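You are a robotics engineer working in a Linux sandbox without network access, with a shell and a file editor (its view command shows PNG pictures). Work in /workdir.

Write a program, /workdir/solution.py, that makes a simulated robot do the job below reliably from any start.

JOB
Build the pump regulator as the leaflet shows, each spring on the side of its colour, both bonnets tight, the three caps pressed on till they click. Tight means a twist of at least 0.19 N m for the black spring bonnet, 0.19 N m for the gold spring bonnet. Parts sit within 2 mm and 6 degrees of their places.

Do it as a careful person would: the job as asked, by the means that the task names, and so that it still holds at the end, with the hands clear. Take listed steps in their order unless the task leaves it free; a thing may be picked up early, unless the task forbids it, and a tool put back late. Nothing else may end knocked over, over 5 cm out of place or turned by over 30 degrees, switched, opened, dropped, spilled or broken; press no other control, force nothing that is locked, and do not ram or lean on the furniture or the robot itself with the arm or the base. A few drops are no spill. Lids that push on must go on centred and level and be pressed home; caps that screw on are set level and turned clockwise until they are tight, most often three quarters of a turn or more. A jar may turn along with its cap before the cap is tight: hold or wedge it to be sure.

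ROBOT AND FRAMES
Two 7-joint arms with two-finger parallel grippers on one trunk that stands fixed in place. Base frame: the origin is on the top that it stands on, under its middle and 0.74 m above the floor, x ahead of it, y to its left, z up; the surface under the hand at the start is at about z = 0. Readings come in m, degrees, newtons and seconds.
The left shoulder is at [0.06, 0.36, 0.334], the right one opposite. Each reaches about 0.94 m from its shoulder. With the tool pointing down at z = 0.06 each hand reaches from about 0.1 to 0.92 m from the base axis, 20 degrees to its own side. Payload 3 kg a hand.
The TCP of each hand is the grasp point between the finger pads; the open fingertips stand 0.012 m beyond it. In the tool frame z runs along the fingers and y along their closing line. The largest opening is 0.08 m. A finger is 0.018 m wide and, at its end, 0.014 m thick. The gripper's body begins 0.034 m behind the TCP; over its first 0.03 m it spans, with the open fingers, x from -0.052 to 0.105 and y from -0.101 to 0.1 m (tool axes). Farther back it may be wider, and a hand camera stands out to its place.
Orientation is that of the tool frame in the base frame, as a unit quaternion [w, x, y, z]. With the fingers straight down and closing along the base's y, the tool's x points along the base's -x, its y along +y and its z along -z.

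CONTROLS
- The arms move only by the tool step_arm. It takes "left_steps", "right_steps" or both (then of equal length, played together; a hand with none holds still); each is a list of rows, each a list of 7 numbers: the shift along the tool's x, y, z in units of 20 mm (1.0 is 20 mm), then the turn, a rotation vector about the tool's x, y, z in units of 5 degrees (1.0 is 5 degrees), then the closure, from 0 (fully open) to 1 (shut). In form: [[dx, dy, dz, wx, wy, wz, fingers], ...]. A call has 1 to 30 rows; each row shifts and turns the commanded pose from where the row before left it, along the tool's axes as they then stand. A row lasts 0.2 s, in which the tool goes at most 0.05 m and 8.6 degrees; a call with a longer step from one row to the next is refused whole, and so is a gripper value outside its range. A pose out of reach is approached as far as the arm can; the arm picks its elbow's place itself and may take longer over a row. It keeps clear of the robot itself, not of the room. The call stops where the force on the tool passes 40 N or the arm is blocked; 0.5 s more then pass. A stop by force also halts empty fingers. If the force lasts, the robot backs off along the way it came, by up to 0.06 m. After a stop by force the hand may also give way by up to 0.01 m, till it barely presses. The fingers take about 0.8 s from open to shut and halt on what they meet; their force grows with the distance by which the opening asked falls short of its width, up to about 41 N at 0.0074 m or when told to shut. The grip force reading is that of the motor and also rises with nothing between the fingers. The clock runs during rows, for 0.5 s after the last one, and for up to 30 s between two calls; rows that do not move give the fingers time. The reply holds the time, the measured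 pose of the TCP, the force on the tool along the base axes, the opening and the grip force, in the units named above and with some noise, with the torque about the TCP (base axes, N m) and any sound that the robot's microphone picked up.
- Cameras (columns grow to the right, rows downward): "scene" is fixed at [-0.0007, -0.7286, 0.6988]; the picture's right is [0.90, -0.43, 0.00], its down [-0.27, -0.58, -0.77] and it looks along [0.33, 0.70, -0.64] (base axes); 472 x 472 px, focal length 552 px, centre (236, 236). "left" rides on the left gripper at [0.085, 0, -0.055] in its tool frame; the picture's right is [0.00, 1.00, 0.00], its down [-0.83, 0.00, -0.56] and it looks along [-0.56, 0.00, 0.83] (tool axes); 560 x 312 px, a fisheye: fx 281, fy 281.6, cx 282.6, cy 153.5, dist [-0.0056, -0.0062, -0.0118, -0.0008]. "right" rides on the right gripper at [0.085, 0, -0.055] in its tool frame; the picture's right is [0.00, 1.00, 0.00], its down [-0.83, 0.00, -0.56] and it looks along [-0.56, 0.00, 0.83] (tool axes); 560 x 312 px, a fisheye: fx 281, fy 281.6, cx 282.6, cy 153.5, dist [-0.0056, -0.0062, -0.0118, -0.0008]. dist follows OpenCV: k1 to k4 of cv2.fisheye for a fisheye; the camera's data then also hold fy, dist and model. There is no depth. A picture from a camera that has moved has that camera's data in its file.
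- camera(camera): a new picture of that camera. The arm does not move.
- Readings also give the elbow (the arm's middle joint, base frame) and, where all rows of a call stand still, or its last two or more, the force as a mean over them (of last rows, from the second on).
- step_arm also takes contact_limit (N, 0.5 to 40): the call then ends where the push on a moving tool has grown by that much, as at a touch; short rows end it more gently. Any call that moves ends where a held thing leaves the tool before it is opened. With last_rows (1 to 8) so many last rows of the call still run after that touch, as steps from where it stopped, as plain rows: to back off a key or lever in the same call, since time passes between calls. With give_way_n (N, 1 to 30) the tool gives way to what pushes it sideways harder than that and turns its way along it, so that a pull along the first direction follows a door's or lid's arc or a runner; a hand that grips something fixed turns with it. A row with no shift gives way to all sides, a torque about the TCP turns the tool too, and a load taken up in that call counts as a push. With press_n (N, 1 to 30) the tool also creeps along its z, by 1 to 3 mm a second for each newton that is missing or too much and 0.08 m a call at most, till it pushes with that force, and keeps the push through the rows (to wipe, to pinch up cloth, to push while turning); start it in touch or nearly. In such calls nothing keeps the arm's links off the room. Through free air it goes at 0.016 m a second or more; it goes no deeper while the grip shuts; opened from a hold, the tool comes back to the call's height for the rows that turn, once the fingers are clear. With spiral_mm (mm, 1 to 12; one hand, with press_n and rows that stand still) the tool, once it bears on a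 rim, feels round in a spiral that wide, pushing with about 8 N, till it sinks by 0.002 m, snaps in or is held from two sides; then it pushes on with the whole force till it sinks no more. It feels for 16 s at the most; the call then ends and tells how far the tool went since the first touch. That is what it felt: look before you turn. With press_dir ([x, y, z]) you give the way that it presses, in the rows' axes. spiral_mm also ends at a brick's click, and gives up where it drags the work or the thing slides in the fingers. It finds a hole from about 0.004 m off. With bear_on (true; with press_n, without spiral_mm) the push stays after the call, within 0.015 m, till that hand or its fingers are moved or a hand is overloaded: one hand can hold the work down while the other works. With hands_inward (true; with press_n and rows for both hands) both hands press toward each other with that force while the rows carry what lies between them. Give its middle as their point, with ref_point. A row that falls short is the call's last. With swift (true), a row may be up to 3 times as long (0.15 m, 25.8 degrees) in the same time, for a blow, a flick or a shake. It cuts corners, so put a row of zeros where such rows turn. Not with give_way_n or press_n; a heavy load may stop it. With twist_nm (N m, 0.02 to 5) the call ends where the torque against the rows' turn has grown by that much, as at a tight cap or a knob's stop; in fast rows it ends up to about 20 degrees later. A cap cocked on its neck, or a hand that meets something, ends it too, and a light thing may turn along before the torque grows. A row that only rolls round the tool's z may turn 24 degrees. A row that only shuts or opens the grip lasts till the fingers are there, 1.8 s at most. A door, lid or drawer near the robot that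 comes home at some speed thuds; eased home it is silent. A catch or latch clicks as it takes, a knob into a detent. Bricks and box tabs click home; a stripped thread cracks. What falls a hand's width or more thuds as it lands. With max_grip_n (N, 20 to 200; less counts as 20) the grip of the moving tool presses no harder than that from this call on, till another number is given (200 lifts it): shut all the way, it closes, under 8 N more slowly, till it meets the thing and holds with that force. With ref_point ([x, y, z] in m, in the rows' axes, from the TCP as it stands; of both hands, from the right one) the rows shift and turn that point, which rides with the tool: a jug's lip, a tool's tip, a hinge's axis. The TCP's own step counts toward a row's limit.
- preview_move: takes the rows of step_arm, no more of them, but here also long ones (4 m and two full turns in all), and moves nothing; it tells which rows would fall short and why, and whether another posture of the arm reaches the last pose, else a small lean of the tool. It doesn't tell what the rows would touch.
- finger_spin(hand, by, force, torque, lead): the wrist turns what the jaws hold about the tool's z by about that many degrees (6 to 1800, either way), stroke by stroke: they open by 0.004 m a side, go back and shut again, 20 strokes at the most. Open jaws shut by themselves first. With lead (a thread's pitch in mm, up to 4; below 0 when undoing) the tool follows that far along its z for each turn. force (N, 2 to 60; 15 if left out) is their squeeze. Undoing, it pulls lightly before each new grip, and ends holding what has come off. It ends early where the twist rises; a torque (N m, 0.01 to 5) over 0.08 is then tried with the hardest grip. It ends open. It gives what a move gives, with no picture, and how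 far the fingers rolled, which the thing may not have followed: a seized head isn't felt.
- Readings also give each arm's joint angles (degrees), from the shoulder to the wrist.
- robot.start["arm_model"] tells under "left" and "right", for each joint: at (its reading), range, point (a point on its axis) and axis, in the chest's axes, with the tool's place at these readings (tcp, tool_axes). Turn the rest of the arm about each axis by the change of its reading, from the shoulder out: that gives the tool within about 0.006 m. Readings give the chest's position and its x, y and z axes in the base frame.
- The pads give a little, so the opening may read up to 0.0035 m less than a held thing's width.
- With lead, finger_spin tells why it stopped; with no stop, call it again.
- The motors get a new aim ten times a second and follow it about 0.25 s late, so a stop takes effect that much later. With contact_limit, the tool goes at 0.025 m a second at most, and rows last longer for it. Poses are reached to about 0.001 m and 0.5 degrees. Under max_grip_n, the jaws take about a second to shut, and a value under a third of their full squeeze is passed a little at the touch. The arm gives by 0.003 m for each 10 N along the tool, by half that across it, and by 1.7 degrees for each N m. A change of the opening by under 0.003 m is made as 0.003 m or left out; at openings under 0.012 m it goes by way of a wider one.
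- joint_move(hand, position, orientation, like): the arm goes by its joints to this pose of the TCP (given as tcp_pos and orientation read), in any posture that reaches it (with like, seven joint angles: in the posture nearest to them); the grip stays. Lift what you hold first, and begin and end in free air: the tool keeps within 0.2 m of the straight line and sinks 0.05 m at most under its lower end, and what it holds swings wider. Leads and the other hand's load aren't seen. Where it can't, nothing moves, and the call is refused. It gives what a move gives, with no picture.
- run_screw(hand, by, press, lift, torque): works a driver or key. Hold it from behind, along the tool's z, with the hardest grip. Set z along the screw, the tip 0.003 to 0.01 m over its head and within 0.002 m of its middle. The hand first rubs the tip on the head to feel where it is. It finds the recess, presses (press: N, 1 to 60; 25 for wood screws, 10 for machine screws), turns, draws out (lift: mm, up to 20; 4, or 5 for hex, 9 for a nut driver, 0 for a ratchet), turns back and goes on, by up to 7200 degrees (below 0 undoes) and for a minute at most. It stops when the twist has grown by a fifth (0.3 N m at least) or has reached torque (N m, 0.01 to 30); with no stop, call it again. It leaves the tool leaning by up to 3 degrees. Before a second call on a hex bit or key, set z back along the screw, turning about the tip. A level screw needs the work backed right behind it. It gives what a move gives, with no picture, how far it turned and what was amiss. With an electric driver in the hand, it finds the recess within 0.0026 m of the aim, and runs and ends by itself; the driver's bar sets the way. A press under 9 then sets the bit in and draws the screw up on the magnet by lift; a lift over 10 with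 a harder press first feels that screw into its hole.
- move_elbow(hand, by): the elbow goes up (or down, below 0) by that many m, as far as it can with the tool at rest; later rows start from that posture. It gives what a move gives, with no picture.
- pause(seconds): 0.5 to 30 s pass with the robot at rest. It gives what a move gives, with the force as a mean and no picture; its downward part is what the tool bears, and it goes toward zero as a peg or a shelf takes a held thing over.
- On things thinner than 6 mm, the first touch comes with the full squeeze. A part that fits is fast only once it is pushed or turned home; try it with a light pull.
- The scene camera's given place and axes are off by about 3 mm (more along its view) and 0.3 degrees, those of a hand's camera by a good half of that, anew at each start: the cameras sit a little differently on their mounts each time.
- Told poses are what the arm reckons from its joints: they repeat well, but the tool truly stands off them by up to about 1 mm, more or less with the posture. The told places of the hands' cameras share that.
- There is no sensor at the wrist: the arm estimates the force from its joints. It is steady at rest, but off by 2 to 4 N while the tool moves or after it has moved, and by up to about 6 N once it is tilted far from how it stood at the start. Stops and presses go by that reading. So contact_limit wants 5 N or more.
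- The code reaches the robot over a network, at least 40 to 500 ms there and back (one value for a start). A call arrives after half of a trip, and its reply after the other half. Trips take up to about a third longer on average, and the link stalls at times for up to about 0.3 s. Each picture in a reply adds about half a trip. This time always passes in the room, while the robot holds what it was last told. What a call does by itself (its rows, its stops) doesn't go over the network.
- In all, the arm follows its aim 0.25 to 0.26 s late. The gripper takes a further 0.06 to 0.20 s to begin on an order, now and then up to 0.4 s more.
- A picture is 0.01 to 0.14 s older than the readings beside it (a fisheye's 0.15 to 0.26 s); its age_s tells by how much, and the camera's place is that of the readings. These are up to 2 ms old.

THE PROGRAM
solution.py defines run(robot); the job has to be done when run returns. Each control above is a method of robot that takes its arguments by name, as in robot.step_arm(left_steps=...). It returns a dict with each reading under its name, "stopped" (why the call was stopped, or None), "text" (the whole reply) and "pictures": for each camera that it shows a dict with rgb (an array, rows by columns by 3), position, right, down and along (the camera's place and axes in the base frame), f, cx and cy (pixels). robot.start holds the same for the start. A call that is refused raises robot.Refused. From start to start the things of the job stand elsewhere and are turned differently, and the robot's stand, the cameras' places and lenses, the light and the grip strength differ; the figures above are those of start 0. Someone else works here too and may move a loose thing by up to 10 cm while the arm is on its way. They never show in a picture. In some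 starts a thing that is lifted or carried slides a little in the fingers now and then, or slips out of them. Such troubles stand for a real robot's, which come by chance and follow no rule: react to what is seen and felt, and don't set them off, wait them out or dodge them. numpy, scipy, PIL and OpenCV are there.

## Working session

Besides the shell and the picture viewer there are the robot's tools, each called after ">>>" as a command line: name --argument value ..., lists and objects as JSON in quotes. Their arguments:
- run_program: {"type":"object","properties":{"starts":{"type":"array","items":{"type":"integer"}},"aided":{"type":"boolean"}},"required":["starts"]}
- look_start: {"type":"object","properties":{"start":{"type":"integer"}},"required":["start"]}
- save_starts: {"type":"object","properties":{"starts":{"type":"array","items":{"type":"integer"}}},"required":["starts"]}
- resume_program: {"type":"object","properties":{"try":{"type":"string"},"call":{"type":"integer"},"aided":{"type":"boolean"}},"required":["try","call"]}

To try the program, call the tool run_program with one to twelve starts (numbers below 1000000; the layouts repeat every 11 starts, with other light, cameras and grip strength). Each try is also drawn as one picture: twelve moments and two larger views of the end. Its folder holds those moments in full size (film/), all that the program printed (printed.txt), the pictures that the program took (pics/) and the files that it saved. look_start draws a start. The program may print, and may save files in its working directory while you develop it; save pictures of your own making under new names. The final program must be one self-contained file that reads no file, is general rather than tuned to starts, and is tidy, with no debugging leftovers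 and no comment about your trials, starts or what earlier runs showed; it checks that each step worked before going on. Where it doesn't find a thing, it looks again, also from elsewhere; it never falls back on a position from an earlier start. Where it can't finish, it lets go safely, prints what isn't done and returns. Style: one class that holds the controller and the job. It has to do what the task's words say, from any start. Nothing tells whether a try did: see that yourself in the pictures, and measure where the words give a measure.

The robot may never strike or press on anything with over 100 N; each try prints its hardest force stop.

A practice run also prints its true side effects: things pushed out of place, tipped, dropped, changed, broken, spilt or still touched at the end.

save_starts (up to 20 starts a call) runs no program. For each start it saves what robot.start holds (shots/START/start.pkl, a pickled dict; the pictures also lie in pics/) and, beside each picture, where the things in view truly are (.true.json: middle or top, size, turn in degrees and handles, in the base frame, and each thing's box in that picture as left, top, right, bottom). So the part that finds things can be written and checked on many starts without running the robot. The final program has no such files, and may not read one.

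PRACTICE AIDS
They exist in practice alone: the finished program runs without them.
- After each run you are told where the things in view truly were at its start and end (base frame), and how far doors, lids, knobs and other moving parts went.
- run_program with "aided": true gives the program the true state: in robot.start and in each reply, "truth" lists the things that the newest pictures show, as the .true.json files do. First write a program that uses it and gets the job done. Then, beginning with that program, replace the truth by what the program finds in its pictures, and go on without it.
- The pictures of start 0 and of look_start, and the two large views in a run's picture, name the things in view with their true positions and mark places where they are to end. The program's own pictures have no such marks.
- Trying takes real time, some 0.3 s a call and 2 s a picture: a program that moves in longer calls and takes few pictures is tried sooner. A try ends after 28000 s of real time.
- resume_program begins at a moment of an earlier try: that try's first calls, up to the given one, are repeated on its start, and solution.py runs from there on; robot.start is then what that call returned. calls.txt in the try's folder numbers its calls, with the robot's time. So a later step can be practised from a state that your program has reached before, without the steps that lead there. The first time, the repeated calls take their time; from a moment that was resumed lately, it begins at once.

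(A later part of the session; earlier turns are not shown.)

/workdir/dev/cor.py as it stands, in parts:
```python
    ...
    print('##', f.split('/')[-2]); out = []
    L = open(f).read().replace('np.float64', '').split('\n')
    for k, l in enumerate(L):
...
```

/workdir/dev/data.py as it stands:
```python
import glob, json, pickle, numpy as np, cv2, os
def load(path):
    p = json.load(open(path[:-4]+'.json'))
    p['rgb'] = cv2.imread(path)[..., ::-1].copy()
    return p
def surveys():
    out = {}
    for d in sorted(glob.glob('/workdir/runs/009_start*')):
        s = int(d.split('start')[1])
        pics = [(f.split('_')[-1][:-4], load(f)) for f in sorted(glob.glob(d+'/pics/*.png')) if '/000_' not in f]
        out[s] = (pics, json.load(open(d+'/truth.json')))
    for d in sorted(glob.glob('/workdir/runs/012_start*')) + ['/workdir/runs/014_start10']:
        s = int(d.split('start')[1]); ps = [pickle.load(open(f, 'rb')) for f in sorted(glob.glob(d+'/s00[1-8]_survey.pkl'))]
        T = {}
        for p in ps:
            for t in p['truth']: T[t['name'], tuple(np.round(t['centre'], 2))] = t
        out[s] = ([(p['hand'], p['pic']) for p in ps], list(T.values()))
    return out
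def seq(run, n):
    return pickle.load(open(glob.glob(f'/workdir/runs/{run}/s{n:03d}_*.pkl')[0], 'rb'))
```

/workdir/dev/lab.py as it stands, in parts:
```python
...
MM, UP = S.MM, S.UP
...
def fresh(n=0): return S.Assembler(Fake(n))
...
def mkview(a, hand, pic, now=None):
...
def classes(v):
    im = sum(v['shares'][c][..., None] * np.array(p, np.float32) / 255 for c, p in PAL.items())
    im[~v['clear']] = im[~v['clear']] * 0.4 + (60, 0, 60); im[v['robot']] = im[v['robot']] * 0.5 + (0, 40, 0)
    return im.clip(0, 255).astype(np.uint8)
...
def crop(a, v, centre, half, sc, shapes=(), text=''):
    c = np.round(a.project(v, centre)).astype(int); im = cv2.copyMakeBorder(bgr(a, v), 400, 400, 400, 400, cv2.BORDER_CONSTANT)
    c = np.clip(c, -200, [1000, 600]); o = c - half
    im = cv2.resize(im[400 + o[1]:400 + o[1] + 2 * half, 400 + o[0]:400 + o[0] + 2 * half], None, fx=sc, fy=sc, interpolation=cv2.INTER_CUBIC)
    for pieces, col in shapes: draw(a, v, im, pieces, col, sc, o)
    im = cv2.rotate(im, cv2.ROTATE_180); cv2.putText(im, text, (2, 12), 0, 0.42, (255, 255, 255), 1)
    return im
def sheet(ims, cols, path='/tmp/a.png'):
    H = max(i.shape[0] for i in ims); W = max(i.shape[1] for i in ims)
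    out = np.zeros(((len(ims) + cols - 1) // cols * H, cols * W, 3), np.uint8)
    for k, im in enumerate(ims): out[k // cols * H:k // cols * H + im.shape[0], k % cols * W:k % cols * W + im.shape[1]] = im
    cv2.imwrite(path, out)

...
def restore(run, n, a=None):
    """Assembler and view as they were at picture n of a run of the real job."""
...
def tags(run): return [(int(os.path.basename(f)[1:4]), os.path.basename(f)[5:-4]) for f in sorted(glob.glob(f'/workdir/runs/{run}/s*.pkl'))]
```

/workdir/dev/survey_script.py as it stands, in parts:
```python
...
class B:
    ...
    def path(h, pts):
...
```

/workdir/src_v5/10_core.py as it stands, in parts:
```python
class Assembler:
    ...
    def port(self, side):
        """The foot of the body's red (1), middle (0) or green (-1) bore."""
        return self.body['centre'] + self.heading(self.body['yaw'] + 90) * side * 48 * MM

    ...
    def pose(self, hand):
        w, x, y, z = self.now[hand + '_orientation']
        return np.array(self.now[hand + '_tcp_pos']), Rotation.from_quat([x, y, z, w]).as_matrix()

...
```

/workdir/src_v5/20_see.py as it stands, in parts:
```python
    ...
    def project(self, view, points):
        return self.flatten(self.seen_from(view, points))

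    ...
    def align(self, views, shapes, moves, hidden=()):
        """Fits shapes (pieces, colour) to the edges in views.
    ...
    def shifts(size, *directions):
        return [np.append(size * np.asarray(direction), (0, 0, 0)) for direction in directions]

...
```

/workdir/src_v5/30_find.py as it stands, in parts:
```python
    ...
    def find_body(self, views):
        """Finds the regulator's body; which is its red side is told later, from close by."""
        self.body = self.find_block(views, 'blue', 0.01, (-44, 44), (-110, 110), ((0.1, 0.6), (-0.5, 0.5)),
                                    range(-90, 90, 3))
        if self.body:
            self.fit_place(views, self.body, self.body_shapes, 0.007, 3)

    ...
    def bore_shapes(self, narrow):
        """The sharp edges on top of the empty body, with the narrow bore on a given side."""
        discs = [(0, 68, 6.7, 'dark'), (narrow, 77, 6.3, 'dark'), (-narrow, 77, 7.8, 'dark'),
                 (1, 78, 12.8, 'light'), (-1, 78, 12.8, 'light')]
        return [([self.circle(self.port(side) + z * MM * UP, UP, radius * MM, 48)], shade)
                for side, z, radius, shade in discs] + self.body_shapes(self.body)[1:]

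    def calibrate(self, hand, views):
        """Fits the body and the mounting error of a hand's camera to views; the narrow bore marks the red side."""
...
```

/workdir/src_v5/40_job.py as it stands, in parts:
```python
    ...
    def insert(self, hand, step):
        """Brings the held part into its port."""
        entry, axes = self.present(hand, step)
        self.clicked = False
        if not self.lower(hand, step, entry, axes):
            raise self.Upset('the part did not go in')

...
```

```bash
cd /workdir && cat src/20_see.py; cat dev/lab.py
```

```text
    # ---------------------------------------------------------------- pictures

    def look(self, hand):
        self.note(self.robot.pause(seconds=0.5))
        reply = self.robot.camera(camera=hand)
        keep(self, hand, reply)
        return self.view(hand, reply['pictures'][hand])

    @staticmethod
    def lens_map(picture):
        """For each pixel of a view, where it lies in the fisheye picture."""
        lens = np.array([[picture['f'], 0, picture['cx']], [0, picture['fy'], picture['cy']], [0, 0, 1]])
        ideal = np.array([[VIEW_FOCUS, 0, VIEW_SIZE[0] / 2], [0, VIEW_FOCUS, VIEW_SIZE[1] / 2], [0, 0, 1]])
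        return cv2.fisheye.initUndistortRectifyMap(lens, np.array(picture['dist'], float), np.eye(3), ideal,
                                                   tuple(VIEW_SIZE.tolist()), cv2.CV_32FC1)

    def view(self, hand, picture):
        """A picture made ready for use: straightened, balanced and sorted by colour."""
        camera = self.cameras[hand]
        if 'lens' not in camera:
            camera['lens'] = self.lens_map(picture)
        rgb = cv2.remap(np.asarray(picture['rgb'], np.uint8), *camera['lens'], cv2.INTER_CUBIC)
        framed = cv2.remap(np.ones(picture['rgb'].shape[:2], np.uint8), *camera['lens'], cv2.INTER_NEAREST)
        at, tool = self.pose(hand)
        axes = Rotation.from_matrix(np.array([picture[key] for key in ('right', 'down', 'along')]).T).as_matrix()
        view = dict(hand=hand, at=at, tool=tool, place=(picture['position'] - at) @ tool, axes=tool.T @ axes)
        fingers = [at + piece @ tool.T for piece in self.finger_pieces(self.opening(hand))]
        view['clear'] = (cv2.erode(framed, np.ones((7, 7), np.uint8)) > 0) & ~self.cover(view, fingers, 3)
        view['robot'] = self.cover(view, self.own_pieces() + self.link_pieces(hand), 5)
        if 'bench' not in camera:
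            area = self.cover(view, [self.block(ORIGIN, (100, 440), (-500, 550), (0,))]) & view['clear']
            camera['bench'] = np.median(rgb[area] / (rgb[area].mean(1, keepdims=True) + 1), 0).astype(np.float32)
        shares = self.colour_shares(rgb / camera['bench'])
        return dict(view, rgb=rgb, shares={name: (255 * share).astype(np.uint8) for name, share in shares.items()})

    @classmethod
    def colour_shares(cls, rgb):
        """For each colour and for the bare bench, how much of each pixel shows it."""
        red, green, blue = cv2.split(cv2.GaussianBlur(rgb, (0, 0), 0.8))
        tint = 3 * np.dstack([red - green, green - blue]) / (red + green + blue + 12)[..., None]
        nearest = (tint @ cls.unit(np.array([COLOURS[name] for name in FAINTEST], np.float32)).T).argmax(2)
        strength = cv2.magnitude(tint[..., 0], tint[..., 1])
        share = np.clip(strength / np.array(list(FAINTEST.values()), np.float32)[nearest] - 0.5, 0, 1)
        shares = {name: share * (nearest == k) for k, name in enumerate(FAINTEST)}
        shares['blue'] = shares['grey'] * np.clip((strength - 0.41) / 0.18, 0, 1)
        shares['grey'] = shares['grey'] - shares['blue']
        return {**shares, 'bench': 1 - share}

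    @staticmethod
    def finger_pieces(opening):
        half = opening / MM / 2
        sections = [[(9, half, half + 14, 12), (10, half - 1, half + 16, -10)],
                    [(10, half + 2, half + 16, -8), (11, half + 10, half + 34, -34)]]
        return [np.array([(x, sign * y, z) for width, inner, outer, z in section for x in (-width, width)
                          for y in (inner, outer)]) * MM for section in sections for sign in (1, -1)]

    def link_pieces(self, looking):
        """Convex pieces round the links of both arms and round the other hand."""
        ball = np.vstack([self.circle(UP * np.sin(rise), UP, np.cos(rise), 8) for rise in (-1.1, -0.4, 0.4, 1.1)])
        pieces = []
        for hand in SIDE:
            tcp, _, points, _ = self.forward(hand, np.radians([self.now[hand + '_joint angles']]))
            links = [(points[0, 1], points[0, 3], 0.085)]
            if hand != looking:
                links += [(points[0, 3], points[0, 5], 0.08), (points[0, 5], tcp[0], 0.12)]
            pieces += [np.vstack([start + radius * ball, end + radius * ball]) for start, end, radius in links]
        return pieces

    def seen_from(self, view, points):
        """Points in the frame of a view's camera, its mounting error taken out."""
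        camera = self.cameras[view['hand']]
        local = ((points - view['at']) @ view['tool'] - camera['offset']) @ camera['turn']
        return (local - view['place']) @ view['axes']

    @staticmethod
    def flatten(local):
        return VIEW_FOCUS * local[..., :2] / np.maximum(local[..., 2:], 0.005) + VIEW_SIZE / 2

    def project(self, view, points):
        return self.flatten(self.seen_from(view, points))

    def outline(self, view, piece):
        """The convex outline of a piece in a view, cut off just before the camera."""
        local = self.seen_from(view, piece)
        front, back = local[local[:, 2] > 0.01], local[local[:, 2] <= 0.01]
        if len(back):
            share = (front[:, None, 2:] - 0.01) / (front[:, None, 2:] - back[:, 2:])
            front = np.vstack([front, (front[:, None] + share * (back - front[:, None])).reshape(-1, 3)])
        return cv2.convexHull(self.flatten(front).astype(np.float32))[:, 0] if len(front) > 2 else None

    def cover(self, view, pieces, margin=0):
        """The pixels that some pieces cover."""
        mask = np.zeros(VIEW_SIZE[::-1], np.uint8)
        for outline in (self.outline(view, piece) for piece in pieces):
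            if outline is not None:
                cv2.fillPoly(mask, [np.round(outline).astype(np.int32)], 1)
        return cv2.dilate(mask, cv2.getStructuringElement(cv2.MORPH_ELLIPSE, (2 * margin + 1,) * 2)) > 0

    @staticmethod
    def sample(image, pixels):
        pixels = pixels.astype(np.float32)
        return cv2.remap(image, pixels[..., 0], pixels[..., 1], cv2.INTER_LINEAR).astype(np.float32)

    # ---------------------------------------------------------------- fitting edges

    def rim_points(self, view, pieces, spacing=3.0):
        """Points along the joint outline of convex pieces, and its outward normals in the view."""
        outlines, points, normals = [self.outline(view, piece) for piece in pieces], [], []
        for piece, own in zip(pieces, outlines):
            if self.seen_from(view, piece)[:, 2].min() < 0.015:
                continue
            flat = self.project(view, piece).astype(np.float32)
            order = cv2.convexHull(flat, returnPoints=False)[:, 0]
            order = np.append(order, order[0])
            sides = np.diff(flat[order], axis=0)
            along = np.append(0, np.cumsum(np.linalg.norm(sides, axis=1)))
            stations = np.arange(spacing / 2, along[-1], max(spacing, along[-1] / 120))
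            side = np.searchsorted(along, stations) - 1
            spots = np.stack([np.interp(stations, along, values) for values in piece[order].T], 1)
            outward = self.unit(sides[side, ::-1] * [1, -1])
            beyond = self.project(view, spots) + 1.5 * outward
            bare = [all(other is own or other is None or cv2.pointPolygonTest(other, tuple(pixel), False) < 0
                        for other in outlines) for pixel in beyond]
            points.append(spots[bare])
            normals.append(outward[bare])
        return np.vstack([np.zeros((0, 3))] + points), np.vstack([np.zeros((0, 2))] + normals)

    def edge_response(self, view, pixels, normals, colour, offsets):
        """How much each offset along the normals looks like the edge of a thing of that colour."""
        line = pixels[:, None] + offsets[:, None] * normals[:, None]
        along = np.array([-1.5, 0, 1.5])[:, None, None, None] * (normals[:, ::-1] * [1, -1])[:, None]
        inner, outer = (sum(self.sample(view['rgb'], line + shift + step * normals[:, None]) for shift in along)
                        / self.cameras[view['hand']]['bench'] for step in (-1, 1))
        change = (inner - outer) / (inner.mean((1, 2), keepdims=True) + 40)
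        bright = change.mean(2)
        if colour in ('light', 'dark'):
            response = np.maximum(bright if colour == 'light' else -bright, 0)
        else:
            tint = -np.diff(change, axis=2)
            toward = tint @ self.unit(np.array(COLOURS[colour]))
            inside = self.sample(view['shares'][colour], line - 2 * normals[:, None]) / 255
            outside = self.sample(view['shares']['bench'], line + 3 * normals[:, None]).max(1, keepdims=True) / 255
            response = 2 * np.maximum(toward, 0) + (0.7 - 0.55 * outside) * np.abs(bright) * (colour == 'grey')
            response *= 0.2 + 0.8 * inside
        return response / (response.max(1, keepdims=True) + 0.06)

    def align(self, views, shapes, moves, hidden=()):
        """Fits shapes (pieces, colour) to the edges in views.

        moves(view) lists the widest motion that is tried in each direction, as a shift and a turn about the origin.
        Returns how much of each motion it took, and how much of the outline was found."""
        offsets, slopes, responses = np.arange(-24, 24.1, 0.25), [], []
        for view in views:
            usable = (view['clear'] & ~self.cover(view, hidden, 2)).astype(np.float32)
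            motion = np.array(moves(view))
            for pieces, colour in shapes:
                points, normals = self.rim_points(view, pieces)
                pixels = self.project(view, points)
                seen = self.sample(usable, pixels[None])[0] > 0.5 if len(points) else []
                if np.any(seen):
                    points, normals, pixels = points[seen], normals[seen], pixels[seen]
                    nudged = points + 0.01 * (motion[:, None, :3] + np.cross(motion[:, None, 3:], points))
                    slope = 100 * ((self.project(view, nudged) - pixels) * normals).sum(2)
                    slopes.append(np.vstack([slope, np.full(len(points), 0.8)]))
                    near = np.abs(offsets) < np.linalg.norm(slope, axis=0).max() + 3
                    responses.append(np.zeros((len(points), len(offsets)), np.float32))
                    responses[-1][:, near] = self.edge_response(view, pixels, normals, colour, offsets[near])
        if sum(len(response) for response in responses) < 12:
            return np.zeros(len(motion)), 0.0
        amounts, found = self.best_fit(np.hstack(slopes), np.vstack(responses), offsets)
        return amounts[:-1], found

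    @staticmethod
    def best_fit(slopes, responses, offsets):
        """The amounts of motion that carry most outline points onto edges: a wide search, then least squares."""
        def score(tries, blur):
            index = np.clip(np.round((tries @ slopes - offsets[0]) * 4).astype(int), 0, len(offsets) - 1)
            return cv2.GaussianBlur(responses, (0, 1), blur)[np.arange(len(responses)), index].mean(-1)

        dice, best = np.random.default_rng(0), np.zeros(len(slopes))
        for width, blur in ((1.0, 5.0), (0.5, 3.0), (0.25, 2.0), (0.12, 1.0)):
            tries = np.clip(best + width * dice.uniform(-1, 1, (800, len(best))), -1, 1)
            tries[0] = best
            best = tries[np.argmax(score(tries, blur) - 0.01 * (tries ** 2).sum(1))]
        for window in np.linspace(1.5, 0.9, 14):
            pull = responses ** 3 * np.exp(-0.5 * ((offsets - (best @ slopes)[:, None]) / window) ** 2)
            trust = pull.sum(1) + 1e-9
            weighted = slopes * trust / trust.max()
            best = np.linalg.solve(weighted @ slopes.T + 0.15 * np.eye(len(best)), weighted @ (pull @ offsets / trust))
        return best, float(score(best, 0.5))

    @staticmethod
    def shifts(size, *directions):
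        return [np.append(size * np.asarray(direction), (0, 0, 0)) for direction in directions]

    @staticmethod
    def turns(degrees, pivot, *axes):
        return [np.radians(degrees) * np.append(np.cross(pivot, axis), axis) for axis in axes]

    def fit(self, views, shapes, pivot, moves, hidden=()):
        """Aligns shapes that move as one; returns the pivot's shift, the turn and how much outline was found."""
        amounts, found = self.align(views, shapes, lambda view: moves, hidden)
        shift, spin = np.split(amounts @ moves, 2)
        return shift + np.cross(spin, pivot), Rotation.from_rotvec(spin).as_matrix(), found
import sys, os, glob, pickle, types, time, numpy as np, cv2
sys.path.insert(0, '/workdir/dev')
from data import *
from scipy.spatial.transform import Rotation
cwd = os.getcwd(); os.chdir('/tmp')
S = types.ModuleType('S')
_src = ''.join(open(f).read() for f in sorted(glob.glob('/workdir/src/[0-9]*.py')))
open('/tmp/S_src.py', 'w').write(_src)
exec(compile(_src, '/tmp/S_src.py', 'exec'), S.__dict__)
os.chdir(cwd)
MM, UP = S.MM, S.UP
class Fake:
    def __init__(s, n=0): s.start = pickle.load(open(f'/workdir/shots/{n % 11}/start.pkl', 'rb'))
def fresh(n=0): return S.Assembler(Fake(n))
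def tool_of(pic):
    C = np.array([pic['right'], pic['down'], pic['along']]).T
    a = np.radians(34.1); M = np.array([[0, 1, 0], [-np.cos(a), 0, -np.sin(a)], [-np.sin(a), 0, np.cos(a)]]).T
    R = Rotation.from_matrix(C @ M.T).as_matrix()
    return np.array(pic['position']) - R @ [0.085, 0, -0.055], R
def mkview(a, hand, pic, now=None):
    if now is None:
        at, R = tool_of(pic); q = Rotation.from_matrix(R).as_quat()
        now = dict(a.now); now[hand + '_tcp_pos'] = at; now[hand + '_orientation'] = [q[3], *q[:3]]; now[hand + '_grip_width'] = 0.08
        other = 'left' if hand == 'right' else 'right'
        now[hand + '_joint angles'] = np.degrees(a.inverse(hand, at[None], R[None])[0][0])
        now[other + '_joint angles'] = np.degrees(a.inverse(other, np.array([[0.25, S.SIDE[other] * 0.76, 0.38]]), a.frame(np.array([0.0])))[0][0])
    a.now = now
    return a.view(hand, pic)
def sview(a, run, n):
    p = seq(run, n); v = mkview(a, p['hand'], p['pic'], p['now']); v['truth'] = p['truth']; v['tag'] = p['tag']; v['now'] = p['now']
    return v
PAL = dict(grey=(200, 200, 200), brass=(40, 120, 200), yellow=(0, 255, 255), red=(0, 0, 255), green=(0, 200, 0), blue=(255, 80, 0))
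def bgr(a, v): return v['rgb'][..., ::-1].copy()
def classes(v):
    im = sum(v['shares'][c][..., None] * np.array(p, np.float32) / 255 for c, p in PAL.items())
    im[~v['clear']] = im[~v['clear']] * 0.4 + (60, 0, 60); im[v['robot']] = im[v['robot']] * 0.5 + (0, 40, 0)
    return im.clip(0, 255).astype(np.uint8)
def draw(a, v, im, pieces, col=(255, 0, 255), sc=1, off=(0, 0)):
    pts, _ = a.rim_points(v, pieces)
    for p in (a.project(v, pts) - off + 0.5) * sc - 0.5:
        if abs(p).max() < 1e4: cv2.circle(im, tuple(np.round(p * 4).astype(int).tolist()), 3, col, -1, cv2.LINE_AA, 2)
def crop(a, v, centre, half, sc, shapes=(), text=''):
    c = np.round(a.project(v, centre)).astype(int); im = cv2.copyMakeBorder(bgr(a, v), 400, 400, 400, 400, cv2.BORDER_CONSTANT)
    c = np.clip(c, -200, [1000, 600]); o = c - half
    im = cv2.resize(im[400 + o[1]:400 + o[1] + 2 * half, 400 + o[0]:400 + o[0] + 2 * half], None, fx=sc, fy=sc, interpolation=cv2.INTER_CUBIC)
    for pieces, col in shapes: draw(a, v, im, pieces, col, sc, o)
    im = cv2.rotate(im, cv2.ROTATE_180); cv2.putText(im, text, (2, 12), 0, 0.42, (255, 255, 255), 1)
    return im
def sheet(ims, cols, path='/tmp/a.png'):
    H = max(i.shape[0] for i in ims); W = max(i.shape[1] for i in ims)
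    out = np.zeros(((len(ims) + cols - 1) // cols * H, cols * W, 3), np.uint8)
    for k, im in enumerate(ims): out[k // cols * H:k // cols * H + im.shape[0], k % cols * W:k % cols * W + im.shape[1]] = im
    cv2.imwrite(path, out)

def run18(s):
    a = fresh(s); vs = []; T = {}
    for n in range(1, 29):
        try: v = sview(a, f'018_start{s}', n)
        except Exception: break
        v['n'] = (n - 1) % 14; vs.append(v)
        for t in v['truth']: T[t['name'], tuple(np.round(t['centre'], 2))] = t
    y = [t for t in T.values() if t['name'] == 'right spool carrier'][0]['centre'][1] - 0.24
    return a, vs, list(T.values()), np.array([0.32, round(y, 2), 0])

def restore(run, n, a=None):
    """Assembler and view as they were at picture n of a run of the real job."""
    p = seq(run, n); s = int(run.split('start')[1])
    if a is None: a = fresh(s)
    st = p['state']
    for h in st['cameras']:
        a.cameras[h] = {**({'lens': a.cameras[h]['lens']} if 'lens' in a.cameras[h] else {}), **st['cameras'][h]}
    for k in ('things', 'carriers', 'body', 'leaflet', 'held'): setattr(a, k, st[k])
    a.active = p['hand']
    v = mkview(a, p['hand'], p['pic'], p['now']); v['truth'] = p['truth']; v['tag'] = p['tag']; v['n'] = n
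    return a, v
def tags(run): return [(int(os.path.basename(f)[1:4]), os.path.basename(f)[5:-4]) for f in sorted(glob.glob(f'/workdir/runs/{run}/s*.pkl'))]
```

```bash
cd /workdir && sed -n 330,480p runs/050_start125/log.txt | cut -c1-200 | sed 's/np.float64//g' | grep -v '^travel\|^swing\|the left tool went\|arrived\|chosen' | head -90; cat > /tmp/v1.py <<'E'
import sys; sys.path.insert(0,'/workdir/dev')
from lab import *
run='050_start125'; ims=[]
for n in (10,11,12,13,14,35,36,37):
    a,v=restore(run,n)
    for c in ([0.227,-0.154,0.009],):
        ims.append(crop(a,v,np.array(c),25,4,text=f'{n} jet'))
    c=np.round(a.project(v,np.array([0.227,-0.154,0.009]))).astype(int)
    im=cv2.copyMakeBorder(classes(v),400,400,400,400,0)[400+c[1]-25:400+c[1]+25,400+c[0]-25:400+c[0]+25]
    ims.append(cv2.rotate(cv2.resize(im,None,fx=4,fy=4,interpolation=cv2.INTER_NEAREST),cv2.ROTATE_180))
for n in (41,42,43,44,47,50):
    a,v=restore(run,n)
    c=np.array([0.428,-0.083,0.008]) if n<44 else a.pose(v['hand'])[0]-0.012*UP
    ims.append(crop(a,v,c,50,2,text=f'{n} {v["tag"]} {v["hand"]}'))
sheet(ims,6)
E
python3 /tmp/v1.py
```

```text
  [pic 53 view_from_above t=636.7]
   rivals 0.55 [0.58, 0.48]
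   confirm damping jet fit 0.98 seen 0.99 edges 0.55 [-0.1  1.5  0. ]
         truth damping jet upright [ 0.4203 -0.0717  0.009 ] err [193.3  82.3   0. ] tilt 0 age 0
  [pic 54 pick t=645.0]
   rivals 0.41 [0.36, 0.44]
   confirm damping jet fit 0.98 seen 0.98 edges 0.41 [ 0.2 -1.5  0. ]
         truth damping jet upright [ 0.4205 -0.0731  0.009 ] err [193.5  80.9   0. ] tilt 0 age 0
   shut [ 0.4213 -0.0739  0.0218] F [-0.2  0.4  2.3] T [0.04, 0.03, 0.14] w 0.0108 29.6 None t 649.7
  try 0.0 left [0.3205 0.1293 0.0928] [0. 0. 0.] 0.0228
  [pic 55 present t=657.9]
   sits damping jet 0.58 [-0.  -0.1 -1.5] w 0.0108 0.0108
         truth damping jet upright [0.3199 0.1289 0.1054] err [ 92.9 282.9  96.4] tilt 0 age 0
   peck (0, 0) sunk 0.7 of 4.5 [0.3204 0.1293 0.0891] F [-1.  -0.7  0.4] T [0.06, -0.11, 0.26] w 0.0108 30.2 stopped in row 4 (left hand): the force on the tool changed by as much as was asked; the co
   spiral sunk 1.5 [0.3196 0.1278 0.0883] F [-1.3  1.5  0.2] T [-0.12, -0.17, 0.16] w 0.0108 30.5 stopped in row 2 (left hand): the force on the tool passed its limit at 40 N (the readings are from af
   peck (2, 0) sunk 1.4 of 4.5 [0.319  0.1296 0.0884] F [-0.9  0.1 -0.3] T [-0.1, -0.14, 0.23] w 0.0108 30.1 stopped in row 5 (left hand): the force on the tool changed by as much as was asked; the co
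   spiral sunk 1.5 [0.319  0.1296 0.0883] F [-0.3  0.8 -0.3] T [0.08, -0.11, 0.09] w 0.0108 29.6 stopped in row 2 (left hand): it sank and bears again, or is held from two sides; the commanded pose is
   peck (-2, 0) sunk 0.8 of 4.5 [0.3234 0.1286 0.089 ] F [-0.5  0.6  0.4] T [0.06, -0.09, 0.14] w 0.0108 30.4 stopped in row 5 (left hand): the force on the tool changed by as much as was asked; the c
   spiral sunk 1.4 [0.3215 0.1278 0.0884] F [-0.2  0.7 -0.3] T [0.07, 0.07, 0.13] w 0.0108 29.9 stopped in row 2 (left hand): it sank and bears again, or is held from two sides; the commanded pose is 
UPSET the part did not go in
  try 2.7 left [ 0.4208 -0.07    0.0218] [0. 0. 0.] 0.0268
   set down -0.7 [ 0.4214 -0.07    0.0211] F [-1.1  0.7  0. ] T [0.04, 0.09, 0.25] w 0.0108 30.1 stopped in row 11 (left hand): the force on the tool changed by as much as was asked; the commanded pos
  try 0.0 left [ 0.4206 -0.07    0.021 ] [0 0 0] 0.029
  [pic 56 view_from_above t=712.7]
   rivals 0.52 [0.53, 0.48]
   confirm damping jet fit 0.98 seen 1.0 edges 0.52 [-0.6 -1.7  0. ]
         truth damping jet upright [ 0.42   -0.0717  0.009 ] err [193.   82.3   0. ] tilt 0 age 0
  [pic 57 pick t=718.8]
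   rivals 0.39 [0.35, 0.4]
   confirm damping jet fit 0.98 seen 0.99 edges 0.39 [ 0.1 -1.   0. ]
         truth damping jet upright [ 0.4202 -0.0726  0.009 ] err [193.2  81.4   0. ] tilt 0 age 0
   shut [ 0.4209 -0.0728  0.0213] F [-0.1  1.4  1.4] T [-0.13, -0.17, 0.31] w 0.0108 30.1 None t 723.4
  try 0.0 left [0.3205 0.1293 0.0923] [0. 0. 0.] 0.0228
  [pic 58 present t=731.6]
   sits damping jet 0.54 [ 0.  -0.4 -4.2] w 0.0107 0.0108
         truth damping jet upright [0.3196 0.1292 0.1042] err [ 92.6 283.2  95.2] tilt 0 age 0
   peck (0, 0) sunk 2.5 of 4.5 [0.32   0.1291 0.091 ] F [-0.3  0.  -0.1] T [0.02, 0.03, 0.09] w 0.0107 29.8 stopped in row 5 (left hand): the force on the tool changed by as much as was asked; the com
   spiral sunk 4.9 [0.3164 0.129  0.0886] F [1.  0.3 1.1] T [-0.07, 0.0, 0.12] w 0.0108 30.2 stopped in row 2 (left hand): the force on the tool passed its limit at 40 N (the readings are from after t
  [pic 59 finish t=761.4]
   jet [(0.8804068443856944)]
===== jet cap 0 761.4
  try 0.0 left [ 0.1367 -0.0672  0.0245] [180   0   0] 0.04
   elbow [45.4, 13.3, 30.8, 149.2, -18.9, 20.3, -86.8] 771.9
  [pic 60 view_from_above t=774.9]
   rivals 0.92 [0.92, 0.84, 0.68, 0.5, 0.56, 0.47]
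   confirm jet cap fit 0.99 seen 1.0 edges 0.92 [ 2.3 -3.8  0. ]
         truth jet cap upright [ 0.139  -0.071   0.0115] err [ 0.   0.  -0.5] tilt 0 age 0
   flip 0.92 0.83
UPSET the part lies a little otherwise
  try 0.0 left [ 0.139  -0.071   0.0245] [160   0   0] 0.04
   elbow [41.7, 14.6, 33.8, 148.0, -23.0, 21.3, -103.9] 781.6
  [pic 61 view_from_above t=784.5]
   rivals 0.92 [0.92, 0.83, 0.71, 0.51, 0.56, 0.47]
   confirm jet cap fit 0.99 seen 1.0 edges 0.92 [-0.1  0.   0. ]
         truth jet cap upright [ 0.1389 -0.071   0.0115] err [-0.1  0.  -0.5] tilt 0 age 0
   flip 0.92 0.82
  [pic 62 pick t=790.8]
   rivals 0.91 [0.91, 0.59, 0.63, 0.47, 0.63, 0.39]
   confirm jet cap fit 1.0 seen 1.0 edges 0.91 [0. 0. 0.]
         truth jet cap upright [ 0.1389 -0.0709  0.0115] err [-0.1  0.1 -0.5] tilt 0 age 0
   flip 0.91 0.57
   shut [ 0.1383 -0.0712  0.0243] F [-0.5  0.2  1. ] T [-0.09, 0.06, 0.13] w 0.0168 29.6 None t 795.6
  try 0.0 left [0.3202 0.1293 0.0953] [0. 0. 0.] 0.0288
  [pic 63 present t=809.3]
   sits jet cap 0.74 [-0.  -0.4 -0.4] w 0.0168 0.0168
         truth jet cap upright [0.3205 0.1293 0.1068] err [ 1.5  0.3 -0.2] tilt 1 age 0
   peck (0, 0) sunk -13.0 of 3.0 [0.3211 0.1283 0.1053] F [-0.9  1.1  1.9] T [-0.05, -0.07, 0.05] w 0.0168 30.3 stopped in row 2 (left hand): the force on the tool changed by as much as was asked; the
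   spiral sunk -13.1 [0.3223 0.1304 0.1054] F [0.4 1.6 1.2] T [-0.05, 0.03, 0.18] w 0.0168 29.7 stopped in row 2 (left hand): the force on the tool passed its limit at 40 N (the readings are from afte
   peck (2, 0) sunk -12.9 of 3.0 [0.3208 0.1286 0.1052] F [-0.9 -0.7  1.9] T [0.01, -0.05, 0.11] w 0.0169 29.9 stopped in row 2 (left hand): the force on the tool changed by as much as was asked; the 
   spiral sunk -6.8 [0.3177 0.129  0.0991] F [0.4 0.8 0.8] T [-0.06, -0.03, 0.17] w 0.0168 30.1 stopped in row 2 (left hand): it sank and bears again, or is held from two sides; the commanded pose is 
   peck (-2, 0) sunk -7.5 of 3.0 [0.3223 0.1282 0.0998] F [-0.8  0.2 -1.4] T [0.16, 0.0, 0.04] w 0.0169 29.7 stopped in row 2 (left hand): the force on the tool passed its limit at 54 N (the readings 
   spiral sunk 1.2 [0.3188 0.127  0.0911] F [-0.8 -0.2 -1.2] T [0.04, 0.0, 0.18] w 0.0169 29.6 stopped in row 2 (left hand): it sank and bears again, or is held from two sides; the commanded pose is n
UPSET the part did not go in
  try 2.7 left [ 0.4205 -0.07    0.0243] [0. 0. 0.] 0.0329
   set down -1.3 [ 0.421  -0.0695  0.023 ] F [0.2 0.1 1.2] T [0.12, 0.14, 0.44] w 0.0169 29.9 stopped in row 11 (left hand): the force on the tool changed by as much as was asked; the commanded pose n
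  try 0.0 left [ 0.4206 -0.0695  0.0245] [0 0 0] 0.04
  [pic 64 view_from_above t=881.0]
   rivals 0.91 [0.91, 0.81, 0.7, 0.49, 0.55, 0.46]
   confirm jet cap fit 0.99 seen 1.0 edges 0.91 [-1.4 -0.6  0. ]
         truth jet cap upright [ 0.4192 -0.0701  0.0115] err [ 0.2 -0.1 -0.5] tilt 0 age 0
   flip 0.91 0.8
  [pic 65 pick t=887.5]
   rivals 0.88 [0.88, 0.56, 0.59, 0.49, 0.62, 0.39]
   confirm jet cap fit 1.0 seen 1.0 edges 0.88 [ 0.1 -0.   0. ]
         truth jet cap upright [ 0.4194 -0.0701  0.0115] err [ 0.4 -0.1 -0.5] tilt 0 age 0
   flip 0.88 0.55
   shut [ 0.4192 -0.0702  0.0246] F [ 0.4 -0.4  0.4] T [0.17, 0.07, 0.2] w 0.0168 29.5 None t 892.5
  try 0.0 left [0.3196 0.1293 0.0956] [0. 0. 0.] 0.0288
  [pic 66 present t=900.7]
   sits jet cap 0.73 [ 0.  -0.4 -2. ] w 0.0168 0.0168
```

View /tmp/a.png

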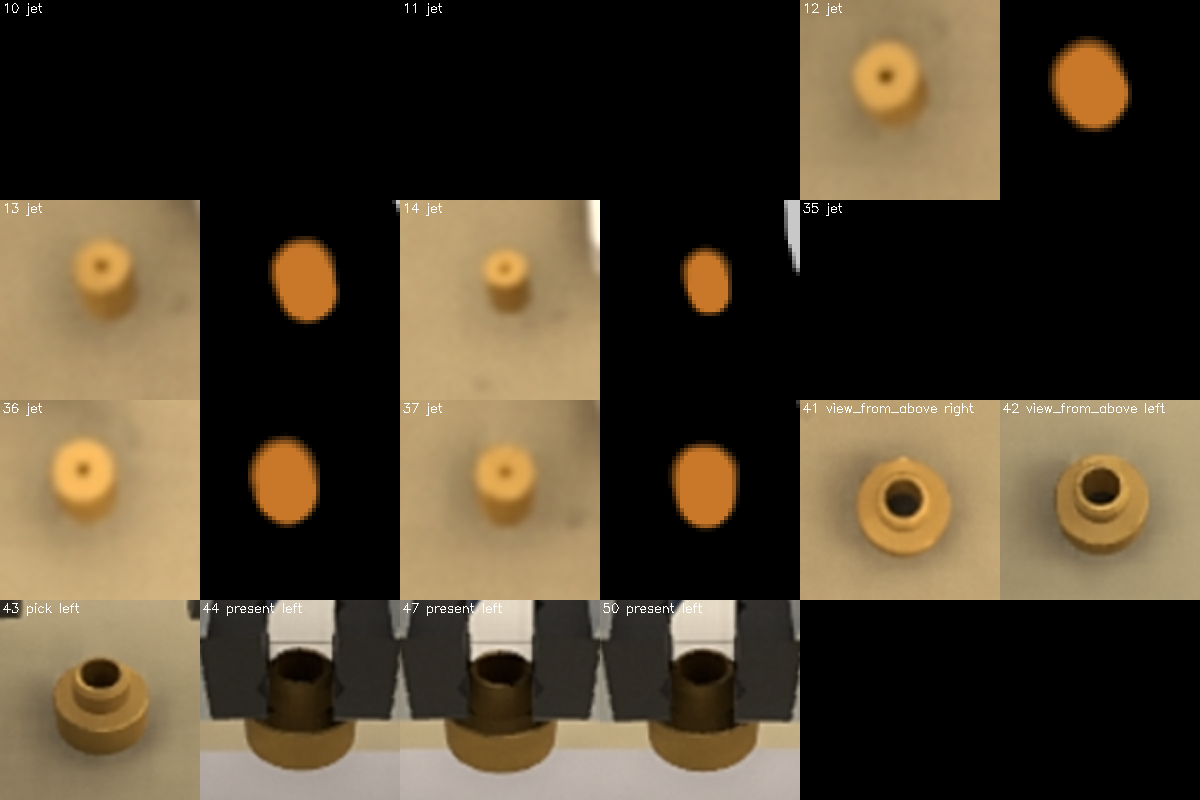

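```bash
cd /workdir && cat dev/data.py | head -40; grep -h calibrated runs/0[3-5]*/log.txt | sed 's/np.float64//g' | awk '{print $2, $NF}' | sort -k2 -n | head -12; grep -h calibrated runs/0[3-5]*/log.txt | wc -l; cat > /tmp/v2.py <<'E'
import sys; sys.path.insert(0,'/workdir/dev')
from lab import *
run='050_start125'; ims=[]
a,_=restore(run,25)
cams={h:dict(c) for h,c in a.cameras.items()}
a.body=a.cameras['right']['body']
for n in (11,14,17,18,19,20):
    p=seq(run,n); v=mkview(a,p['hand'],p['pic'],p['now'])
    half=60 if n<17 else 130
    ims.append(cv2.resize(crop(a,v,a.port(0)+0.07*UP,half,3,[(pc,(255,0,255)) for pc,_ in a.bore_shapes(1)],text=f'{n}'),(520,520)))
sheet(ims,3)
E
python3 /tmp/v2.py
```

```text
import glob, json, pickle, numpy as np, cv2, os
def load(path):
    p = json.load(open(path[:-4]+'.json'))
    p['rgb'] = cv2.imread(path)[..., ::-1].copy()
    return p
def surveys():
    out = {}
    for d in sorted(glob.glob('/workdir/runs/009_start*')):
        s = int(d.split('start')[1])
        pics = [(f.split('_')[-1][:-4], load(f)) for f in sorted(glob.glob(d+'/pics/*.png')) if '/000_' not in f]
        out[s] = (pics, json.load(open(d+'/truth.json')))
    for d in sorted(glob.glob('/workdir/runs/012_start*')) + ['/workdir/runs/014_start10']:
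        s = int(d.split('start')[1]); ps = [pickle.load(open(f, 'rb')) for f in sorted(glob.glob(d+'/s00[1-8]_survey.pkl'))]
        T = {}
        for p in ps:
            for t in p['truth']: T[t['name'], tuple(np.round(t['centre'], 2))] = t
        out[s] = ([(p['hand'], p['pic']) for p in ps], list(T.values()))
    return out
def seq(run, n):
    return pickle.load(open(glob.glob(f'/workdir/runs/{run}/s{n:03d}_*.pkl')[0], 'rb'))
right 0.6366797089576721
right 0.6523711085319519
left 0.6567631959915161
left 0.6933257579803467
left 0.6973676085472107
right 0.7232286930084229
left 0.7250082492828369
left 0.726273775100708
right 0.7278351783752441
right 0.732257068157196
right 0.7338675856590271
right 0.7344396114349365
162
```

View /tmp/a.png

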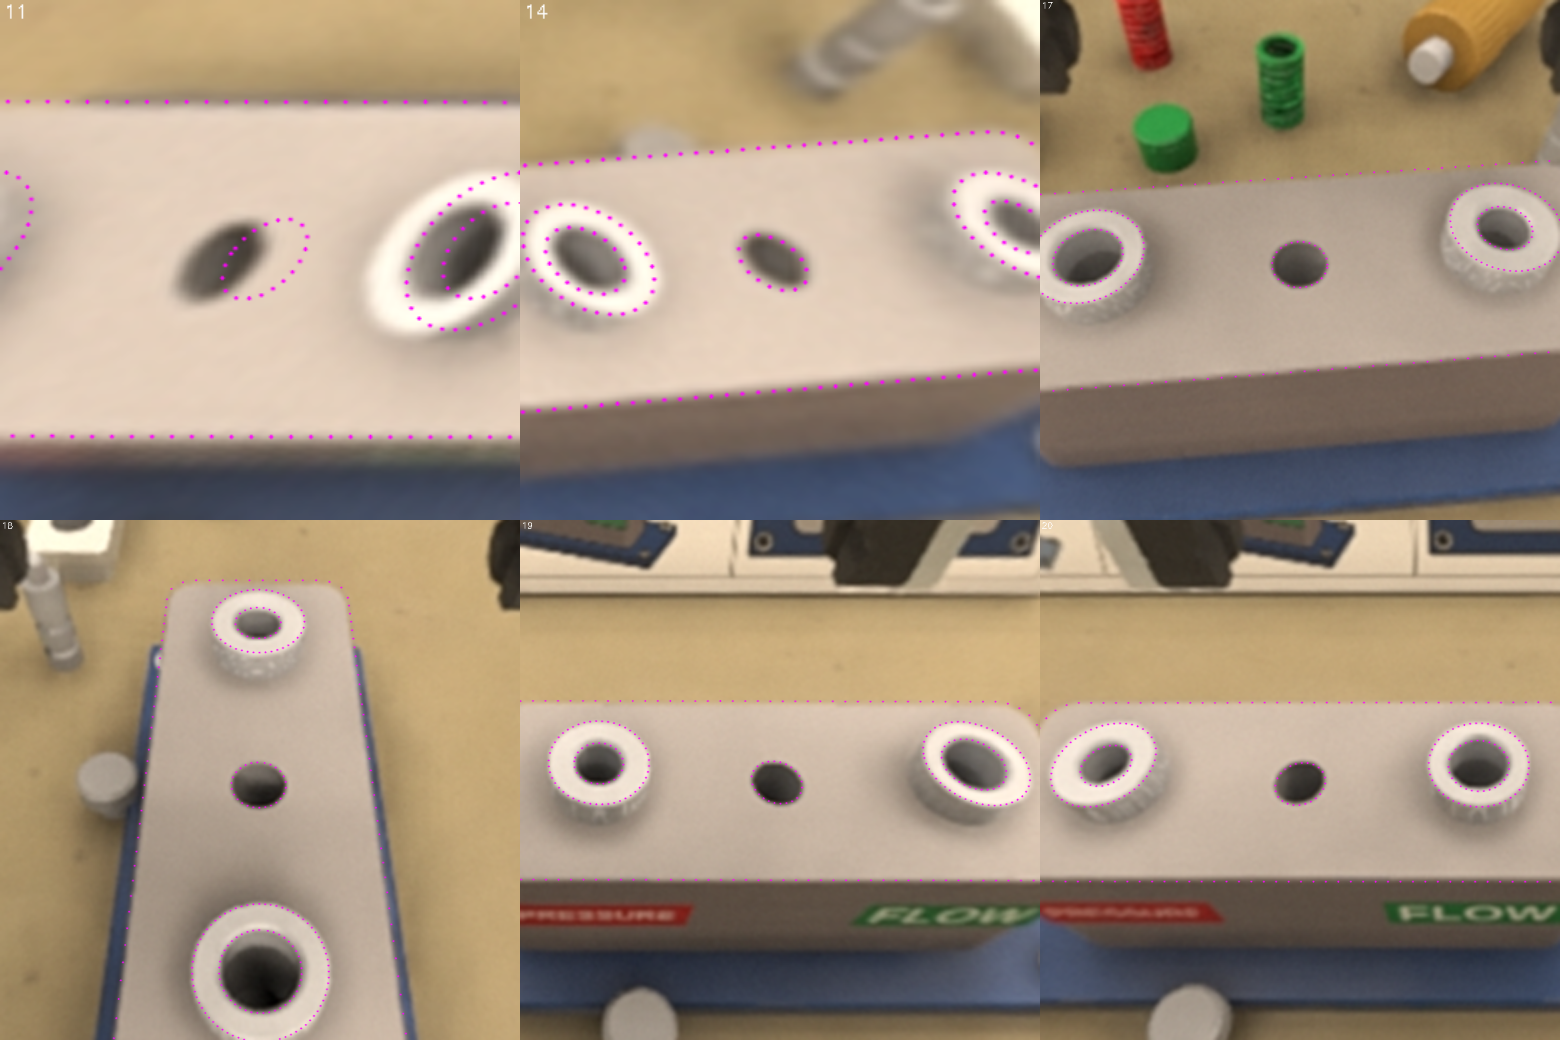

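```bash
cd /workdir && nproc && cat > dev/cal.py <<'E'
"""Replays the calibration of stored runs."""
import sys; sys.path.insert(0,'/workdir/dev')
import os; os.environ['OMP_NUM_THREADS']='1'; os.environ['OPENBLAS_NUM_THREADS']='1'
from lab import *
from multiprocessing import Pool
cv2.setNumThreads(1)
def load_views(run):
    a=fresh(int(run.split('start')[1])); vs=[]
    for n,tag in tags(run)[:24]:
        if tag!='views_from': return None,None
        p=seq(run,n); v=mkview(a,p['hand'],p['pic'],p['now']); v['truth']=p['truth']; vs.append(v)
    if [v['hand'] for v in vs]!=['left']*8+['right']*12+['left']*4: return None,None
    return a,vs
def one(run):
    a,vs=load_views(run)
    if not a: return None
    t=time.process_time()
    a.find_body(vs[:16]); out=[run, np.round(a.body['centre'][:2]*1000,1), round(a.body['yaw'],2)]
    for hand,views in (('right',vs[8:16][2::3]+vs[16:20]),('left',vs[:8][2::3]+vs[20:24])):
        a.calibrate(hand,views); c=a.cameras[hand]
        per=[round(a.align([v],a.bore_shapes(1),lambda v:a.shifts(1e-5,UP))[1],2) for v in views]
        out+=[hand[0],np.round(a.body['centre'][:2]*1000,1),round(a.body['yaw'],2),np.round(c['offset']*1000,1),np.round(np.degrees(Rotation.from_matrix(c['turn']).as_rotvec()),2),per]
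    return out+[round(time.process_time()-t,1)]
if __name__=='__main__':
    runs=sorted(os.path.basename(d) for d in glob.glob('/workdir/runs/0[3-9]*_start*') if glob.glob(d+'/s024_views_from.pkl'))
    if len(sys.argv)>1: runs=[r for r in runs if any(r.startswith(x) for x in sys.argv[1:])]
    with Pool(os.cpu_count()) as P: res=[r for r in P.map(one,runs,1) if r]
    res.sort(key=lambda r:min(r[8]+r[14]))
    for r in res[:14]: print(*r)
    print(len(res), 'mean of min', np.mean([[min(r[8]),min(r[14])] for r in res]), 'mean', np.mean([r[8]+r[14] for r in res]))
    A=np.array([np.r_[r[k+3],r[k+4],r[k+2],r[k+1][0]-320,(r[k+1][1]+75)%50-5 if 0 else (r[k+1][1]-30+25)%50-25] for r in res for k in (3,9)])
    print('mean',A.mean(0).round(2),'\nstd',A.std(0).round(2),'\nmax',np.abs(A).max(0).round(2))
E
time python3 dev/cal.py
```

```text
2
050_start125 [319.3 131.2] -0.44 r [320.2 129.1] -0.65 [-1.1  0.8  0.7] [-0.25  0.48  0.39] [0.33, 0.73, 0.7, 0.66, 0.74, 0.71] l [319.8 129.3] -0.05 [ 1.6 -0.8 -4.5] [-0.11 -0.02  0.02] [0.77, 0.81, 0.77, 0.74, 0.77, 0.79] 2.8
030_start58 [320.7 129.6] 0.01 r [319.9 129.5] -0.04 [-0.5  0.2 -3. ] [ 0.09 -0.47  0.21] [0.79, 0.81, 0.76, 0.73, 0.79, 0.79] l [320.1 129.3] -0.02 [-0.2  1.  -4. ] [-0.11 -0.17 -0.29] [0.77, 0.73, 0.75, 0.74, 0.71, 0.62] 2.8
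033_start58 [321.  129.5] 0.06 r [319.9 129.4] -0.15 [-0.5  0.3 -3.1] [ 0.1  -0.43  0.3 ] [0.81, 0.8, 0.77, 0.72, 0.79, 0.79] l [320.2 129.2] -0.31 [-0.   0.9 -4. ] [-0.08 -0.24  0.04] [0.77, 0.73, 0.74, 0.74, 0.71, 0.64] 2.8
039_start91 [320.3 128.9] 0.1 r [320.2 130.1] 0.26 [ 1.7 -1.6 -4. ] [-0.14 -0.25 -0.1 ] [0.72, 0.76, 0.76, 0.68, 0.79, 0.74] l [320.5 129.5] -0.04 [-1.1  0.9  2.4] [-0.07  0.    0.13] [0.81, 0.82, 0.76, 0.72, 0.8, 0.77] 2.7
050_start118 [320.9  29.2] 0.23 r [320.5  30.1] -0.01 [ 0.3 -0.4 -2.9] [-0.21 -0.33 -0.06] [0.83, 0.84, 0.76, 0.68, 0.79, 0.78] l [320.2  30.6] -0.03 [-0.4  1.8 -3.4] [-0.05 -0.15 -0.22] [0.83, 0.85, 0.78, 0.74, 0.8, 0.8] 2.5
030_start52 [320.7  29. ] -0.01 r [319.9  29.5] -0.0 [-0.2 -0.3 -1.1] [-0.14 -0.22  0.02] [0.81, 0.84, 0.79, 0.69, 0.79, 0.77] l [321.1  30.2] 0.05 [-0.8  0.7 -3.9] [-0.17 -0.02 -0.04] [0.75, 0.78, 0.76, 0.72, 0.7, 0.79] 2.9
034_start69 [321.2 133.1] -0.09 r [320.3 129.9] -0.0 [ 0.8  1.8 -2.2] [-0.17 -0.16 -0.19] [0.8, 0.82, 0.78, 0.75, 0.8, 0.8] l [320.4 130.4] 0.09 [-0.8  2.  -0.2] [-0.3  -0.06 -0.27] [0.79, 0.81, 0.77, 0.7, 0.8, 0.78] 2.7
038_start73 [319.9 131.4] -0.07 r [320.3 130.2] -0.03 [ 0.8 -1.2 -3.4] [ 0.05 -0.24 -0.1 ] [0.79, 0.8, 0.76, 0.74, 0.8, 0.8] l [319.8 130.5] 0.1 [ 1.4 -0.5 -1.6] [-0.13 -0.03 -0.6 ] [0.79, 0.72, 0.76, 0.7, 0.8, 0.79] 2.7
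044_start93 [318.9  30.2] 0.17 r [320.2  28.6] -0.09 [-1.4  1.9 -0.5] [-0.1  -0.08 -0.26] [0.82, 0.82, 0.75, 0.7, 0.8, 0.78] l [320.   29.7] -0.05 [ 2.5 -0.1 -2.6] [-0.08 -0.03 -0.1 ] [0.84, 0.81, 0.77, 0.75, 0.81, 0.76] 2.7
044_start94 [319.6 130.2] -0.0 r [319.5 130.8] 0.13 [ 1.8  0.6 -2.3] [ 0.01 -0.17 -0.1 ] [0.81, 0.81, 0.76, 0.7, 0.78, 0.8] l [320.2 130. ] 0.22 [-3.   0.   0.7] [-0.19 -0.06 -0.31] [0.77, 0.81, 0.78, 0.75, 0.79, 0.79] 2.8
044_start96 [318.2  29.2] -0.52 r [319.7  29.6] -0.06 [ 3.3 -1.3 -5. ] [-0.12 -0.16  0.16] [0.84, 0.85, 0.78, 0.7, 0.77, 0.8] l [320.3  29.6] -0.04 [-0.6  0.9 -3.4] [-0.11 -0.05  0.  ] [0.83, 0.84, 0.79, 0.74, 0.79, 0.8] 2.8
034_start65 [319.4  81.9] 0.11 r [320.6  80.2] -0.06 [-1.  -0.4 -0.4] [ 0.16 -0.1   0.08] [0.81, 0.82, 0.75, 0.75, 0.74, 0.79] l [319.6  80.6] 0.14 [-0.4  1.  -0.2] [-0.17 -0.03 -0.3 ] [0.82, 0.8, 0.75, 0.71, 0.78, 0.79] 2.9
038_start67 [320.5 -66. ] 0.33 r [320.5 -70.2] -0.19 [ 0.9  4.6 -3.3] [-0.12 -0.27 -0.14] [0.83, 0.84, 0.77, 0.71, 0.81, 0.81] l [319.7 -69.7] -0.02 [-0.9  1.5 -1.9] [-0.04 -0.03 -0.16] [0.77, 0.82, 0.79, 0.75, 0.78, 0.8] 2.9
038_start72 [320.5 128.6] 0.0 r [319.9 130.7] 0.07 [-0.2 -1.2 -2.1] [-0.19 -0.38  0.13] [0.77, 0.78, 0.77, 0.71, 0.79, 0.79] l [319.3 129.9] 0.04 [-0.1 -1.9 -2.2] [-0.11 -0.18 -0.13] [0.78, 0.8, 0.76, 0.74, 0.79, 0.79] 2.7
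81 mean of min 0.7305555555555555 mean 0.7794444444444445
mean [ 0.1   0.36 -1.95 -0.08 -0.12 -0.04 -0.02  0.05 -0.03] 
std [1.37 1.19 1.85 0.12 0.14 0.18 0.12 0.52 0.52] 
max [4.4  4.6  7.2  0.35 0.48 0.6  0.65 2.   1.4 ]
real	2m47.286s
user	4m34.826s
sys	0m4.018s
```

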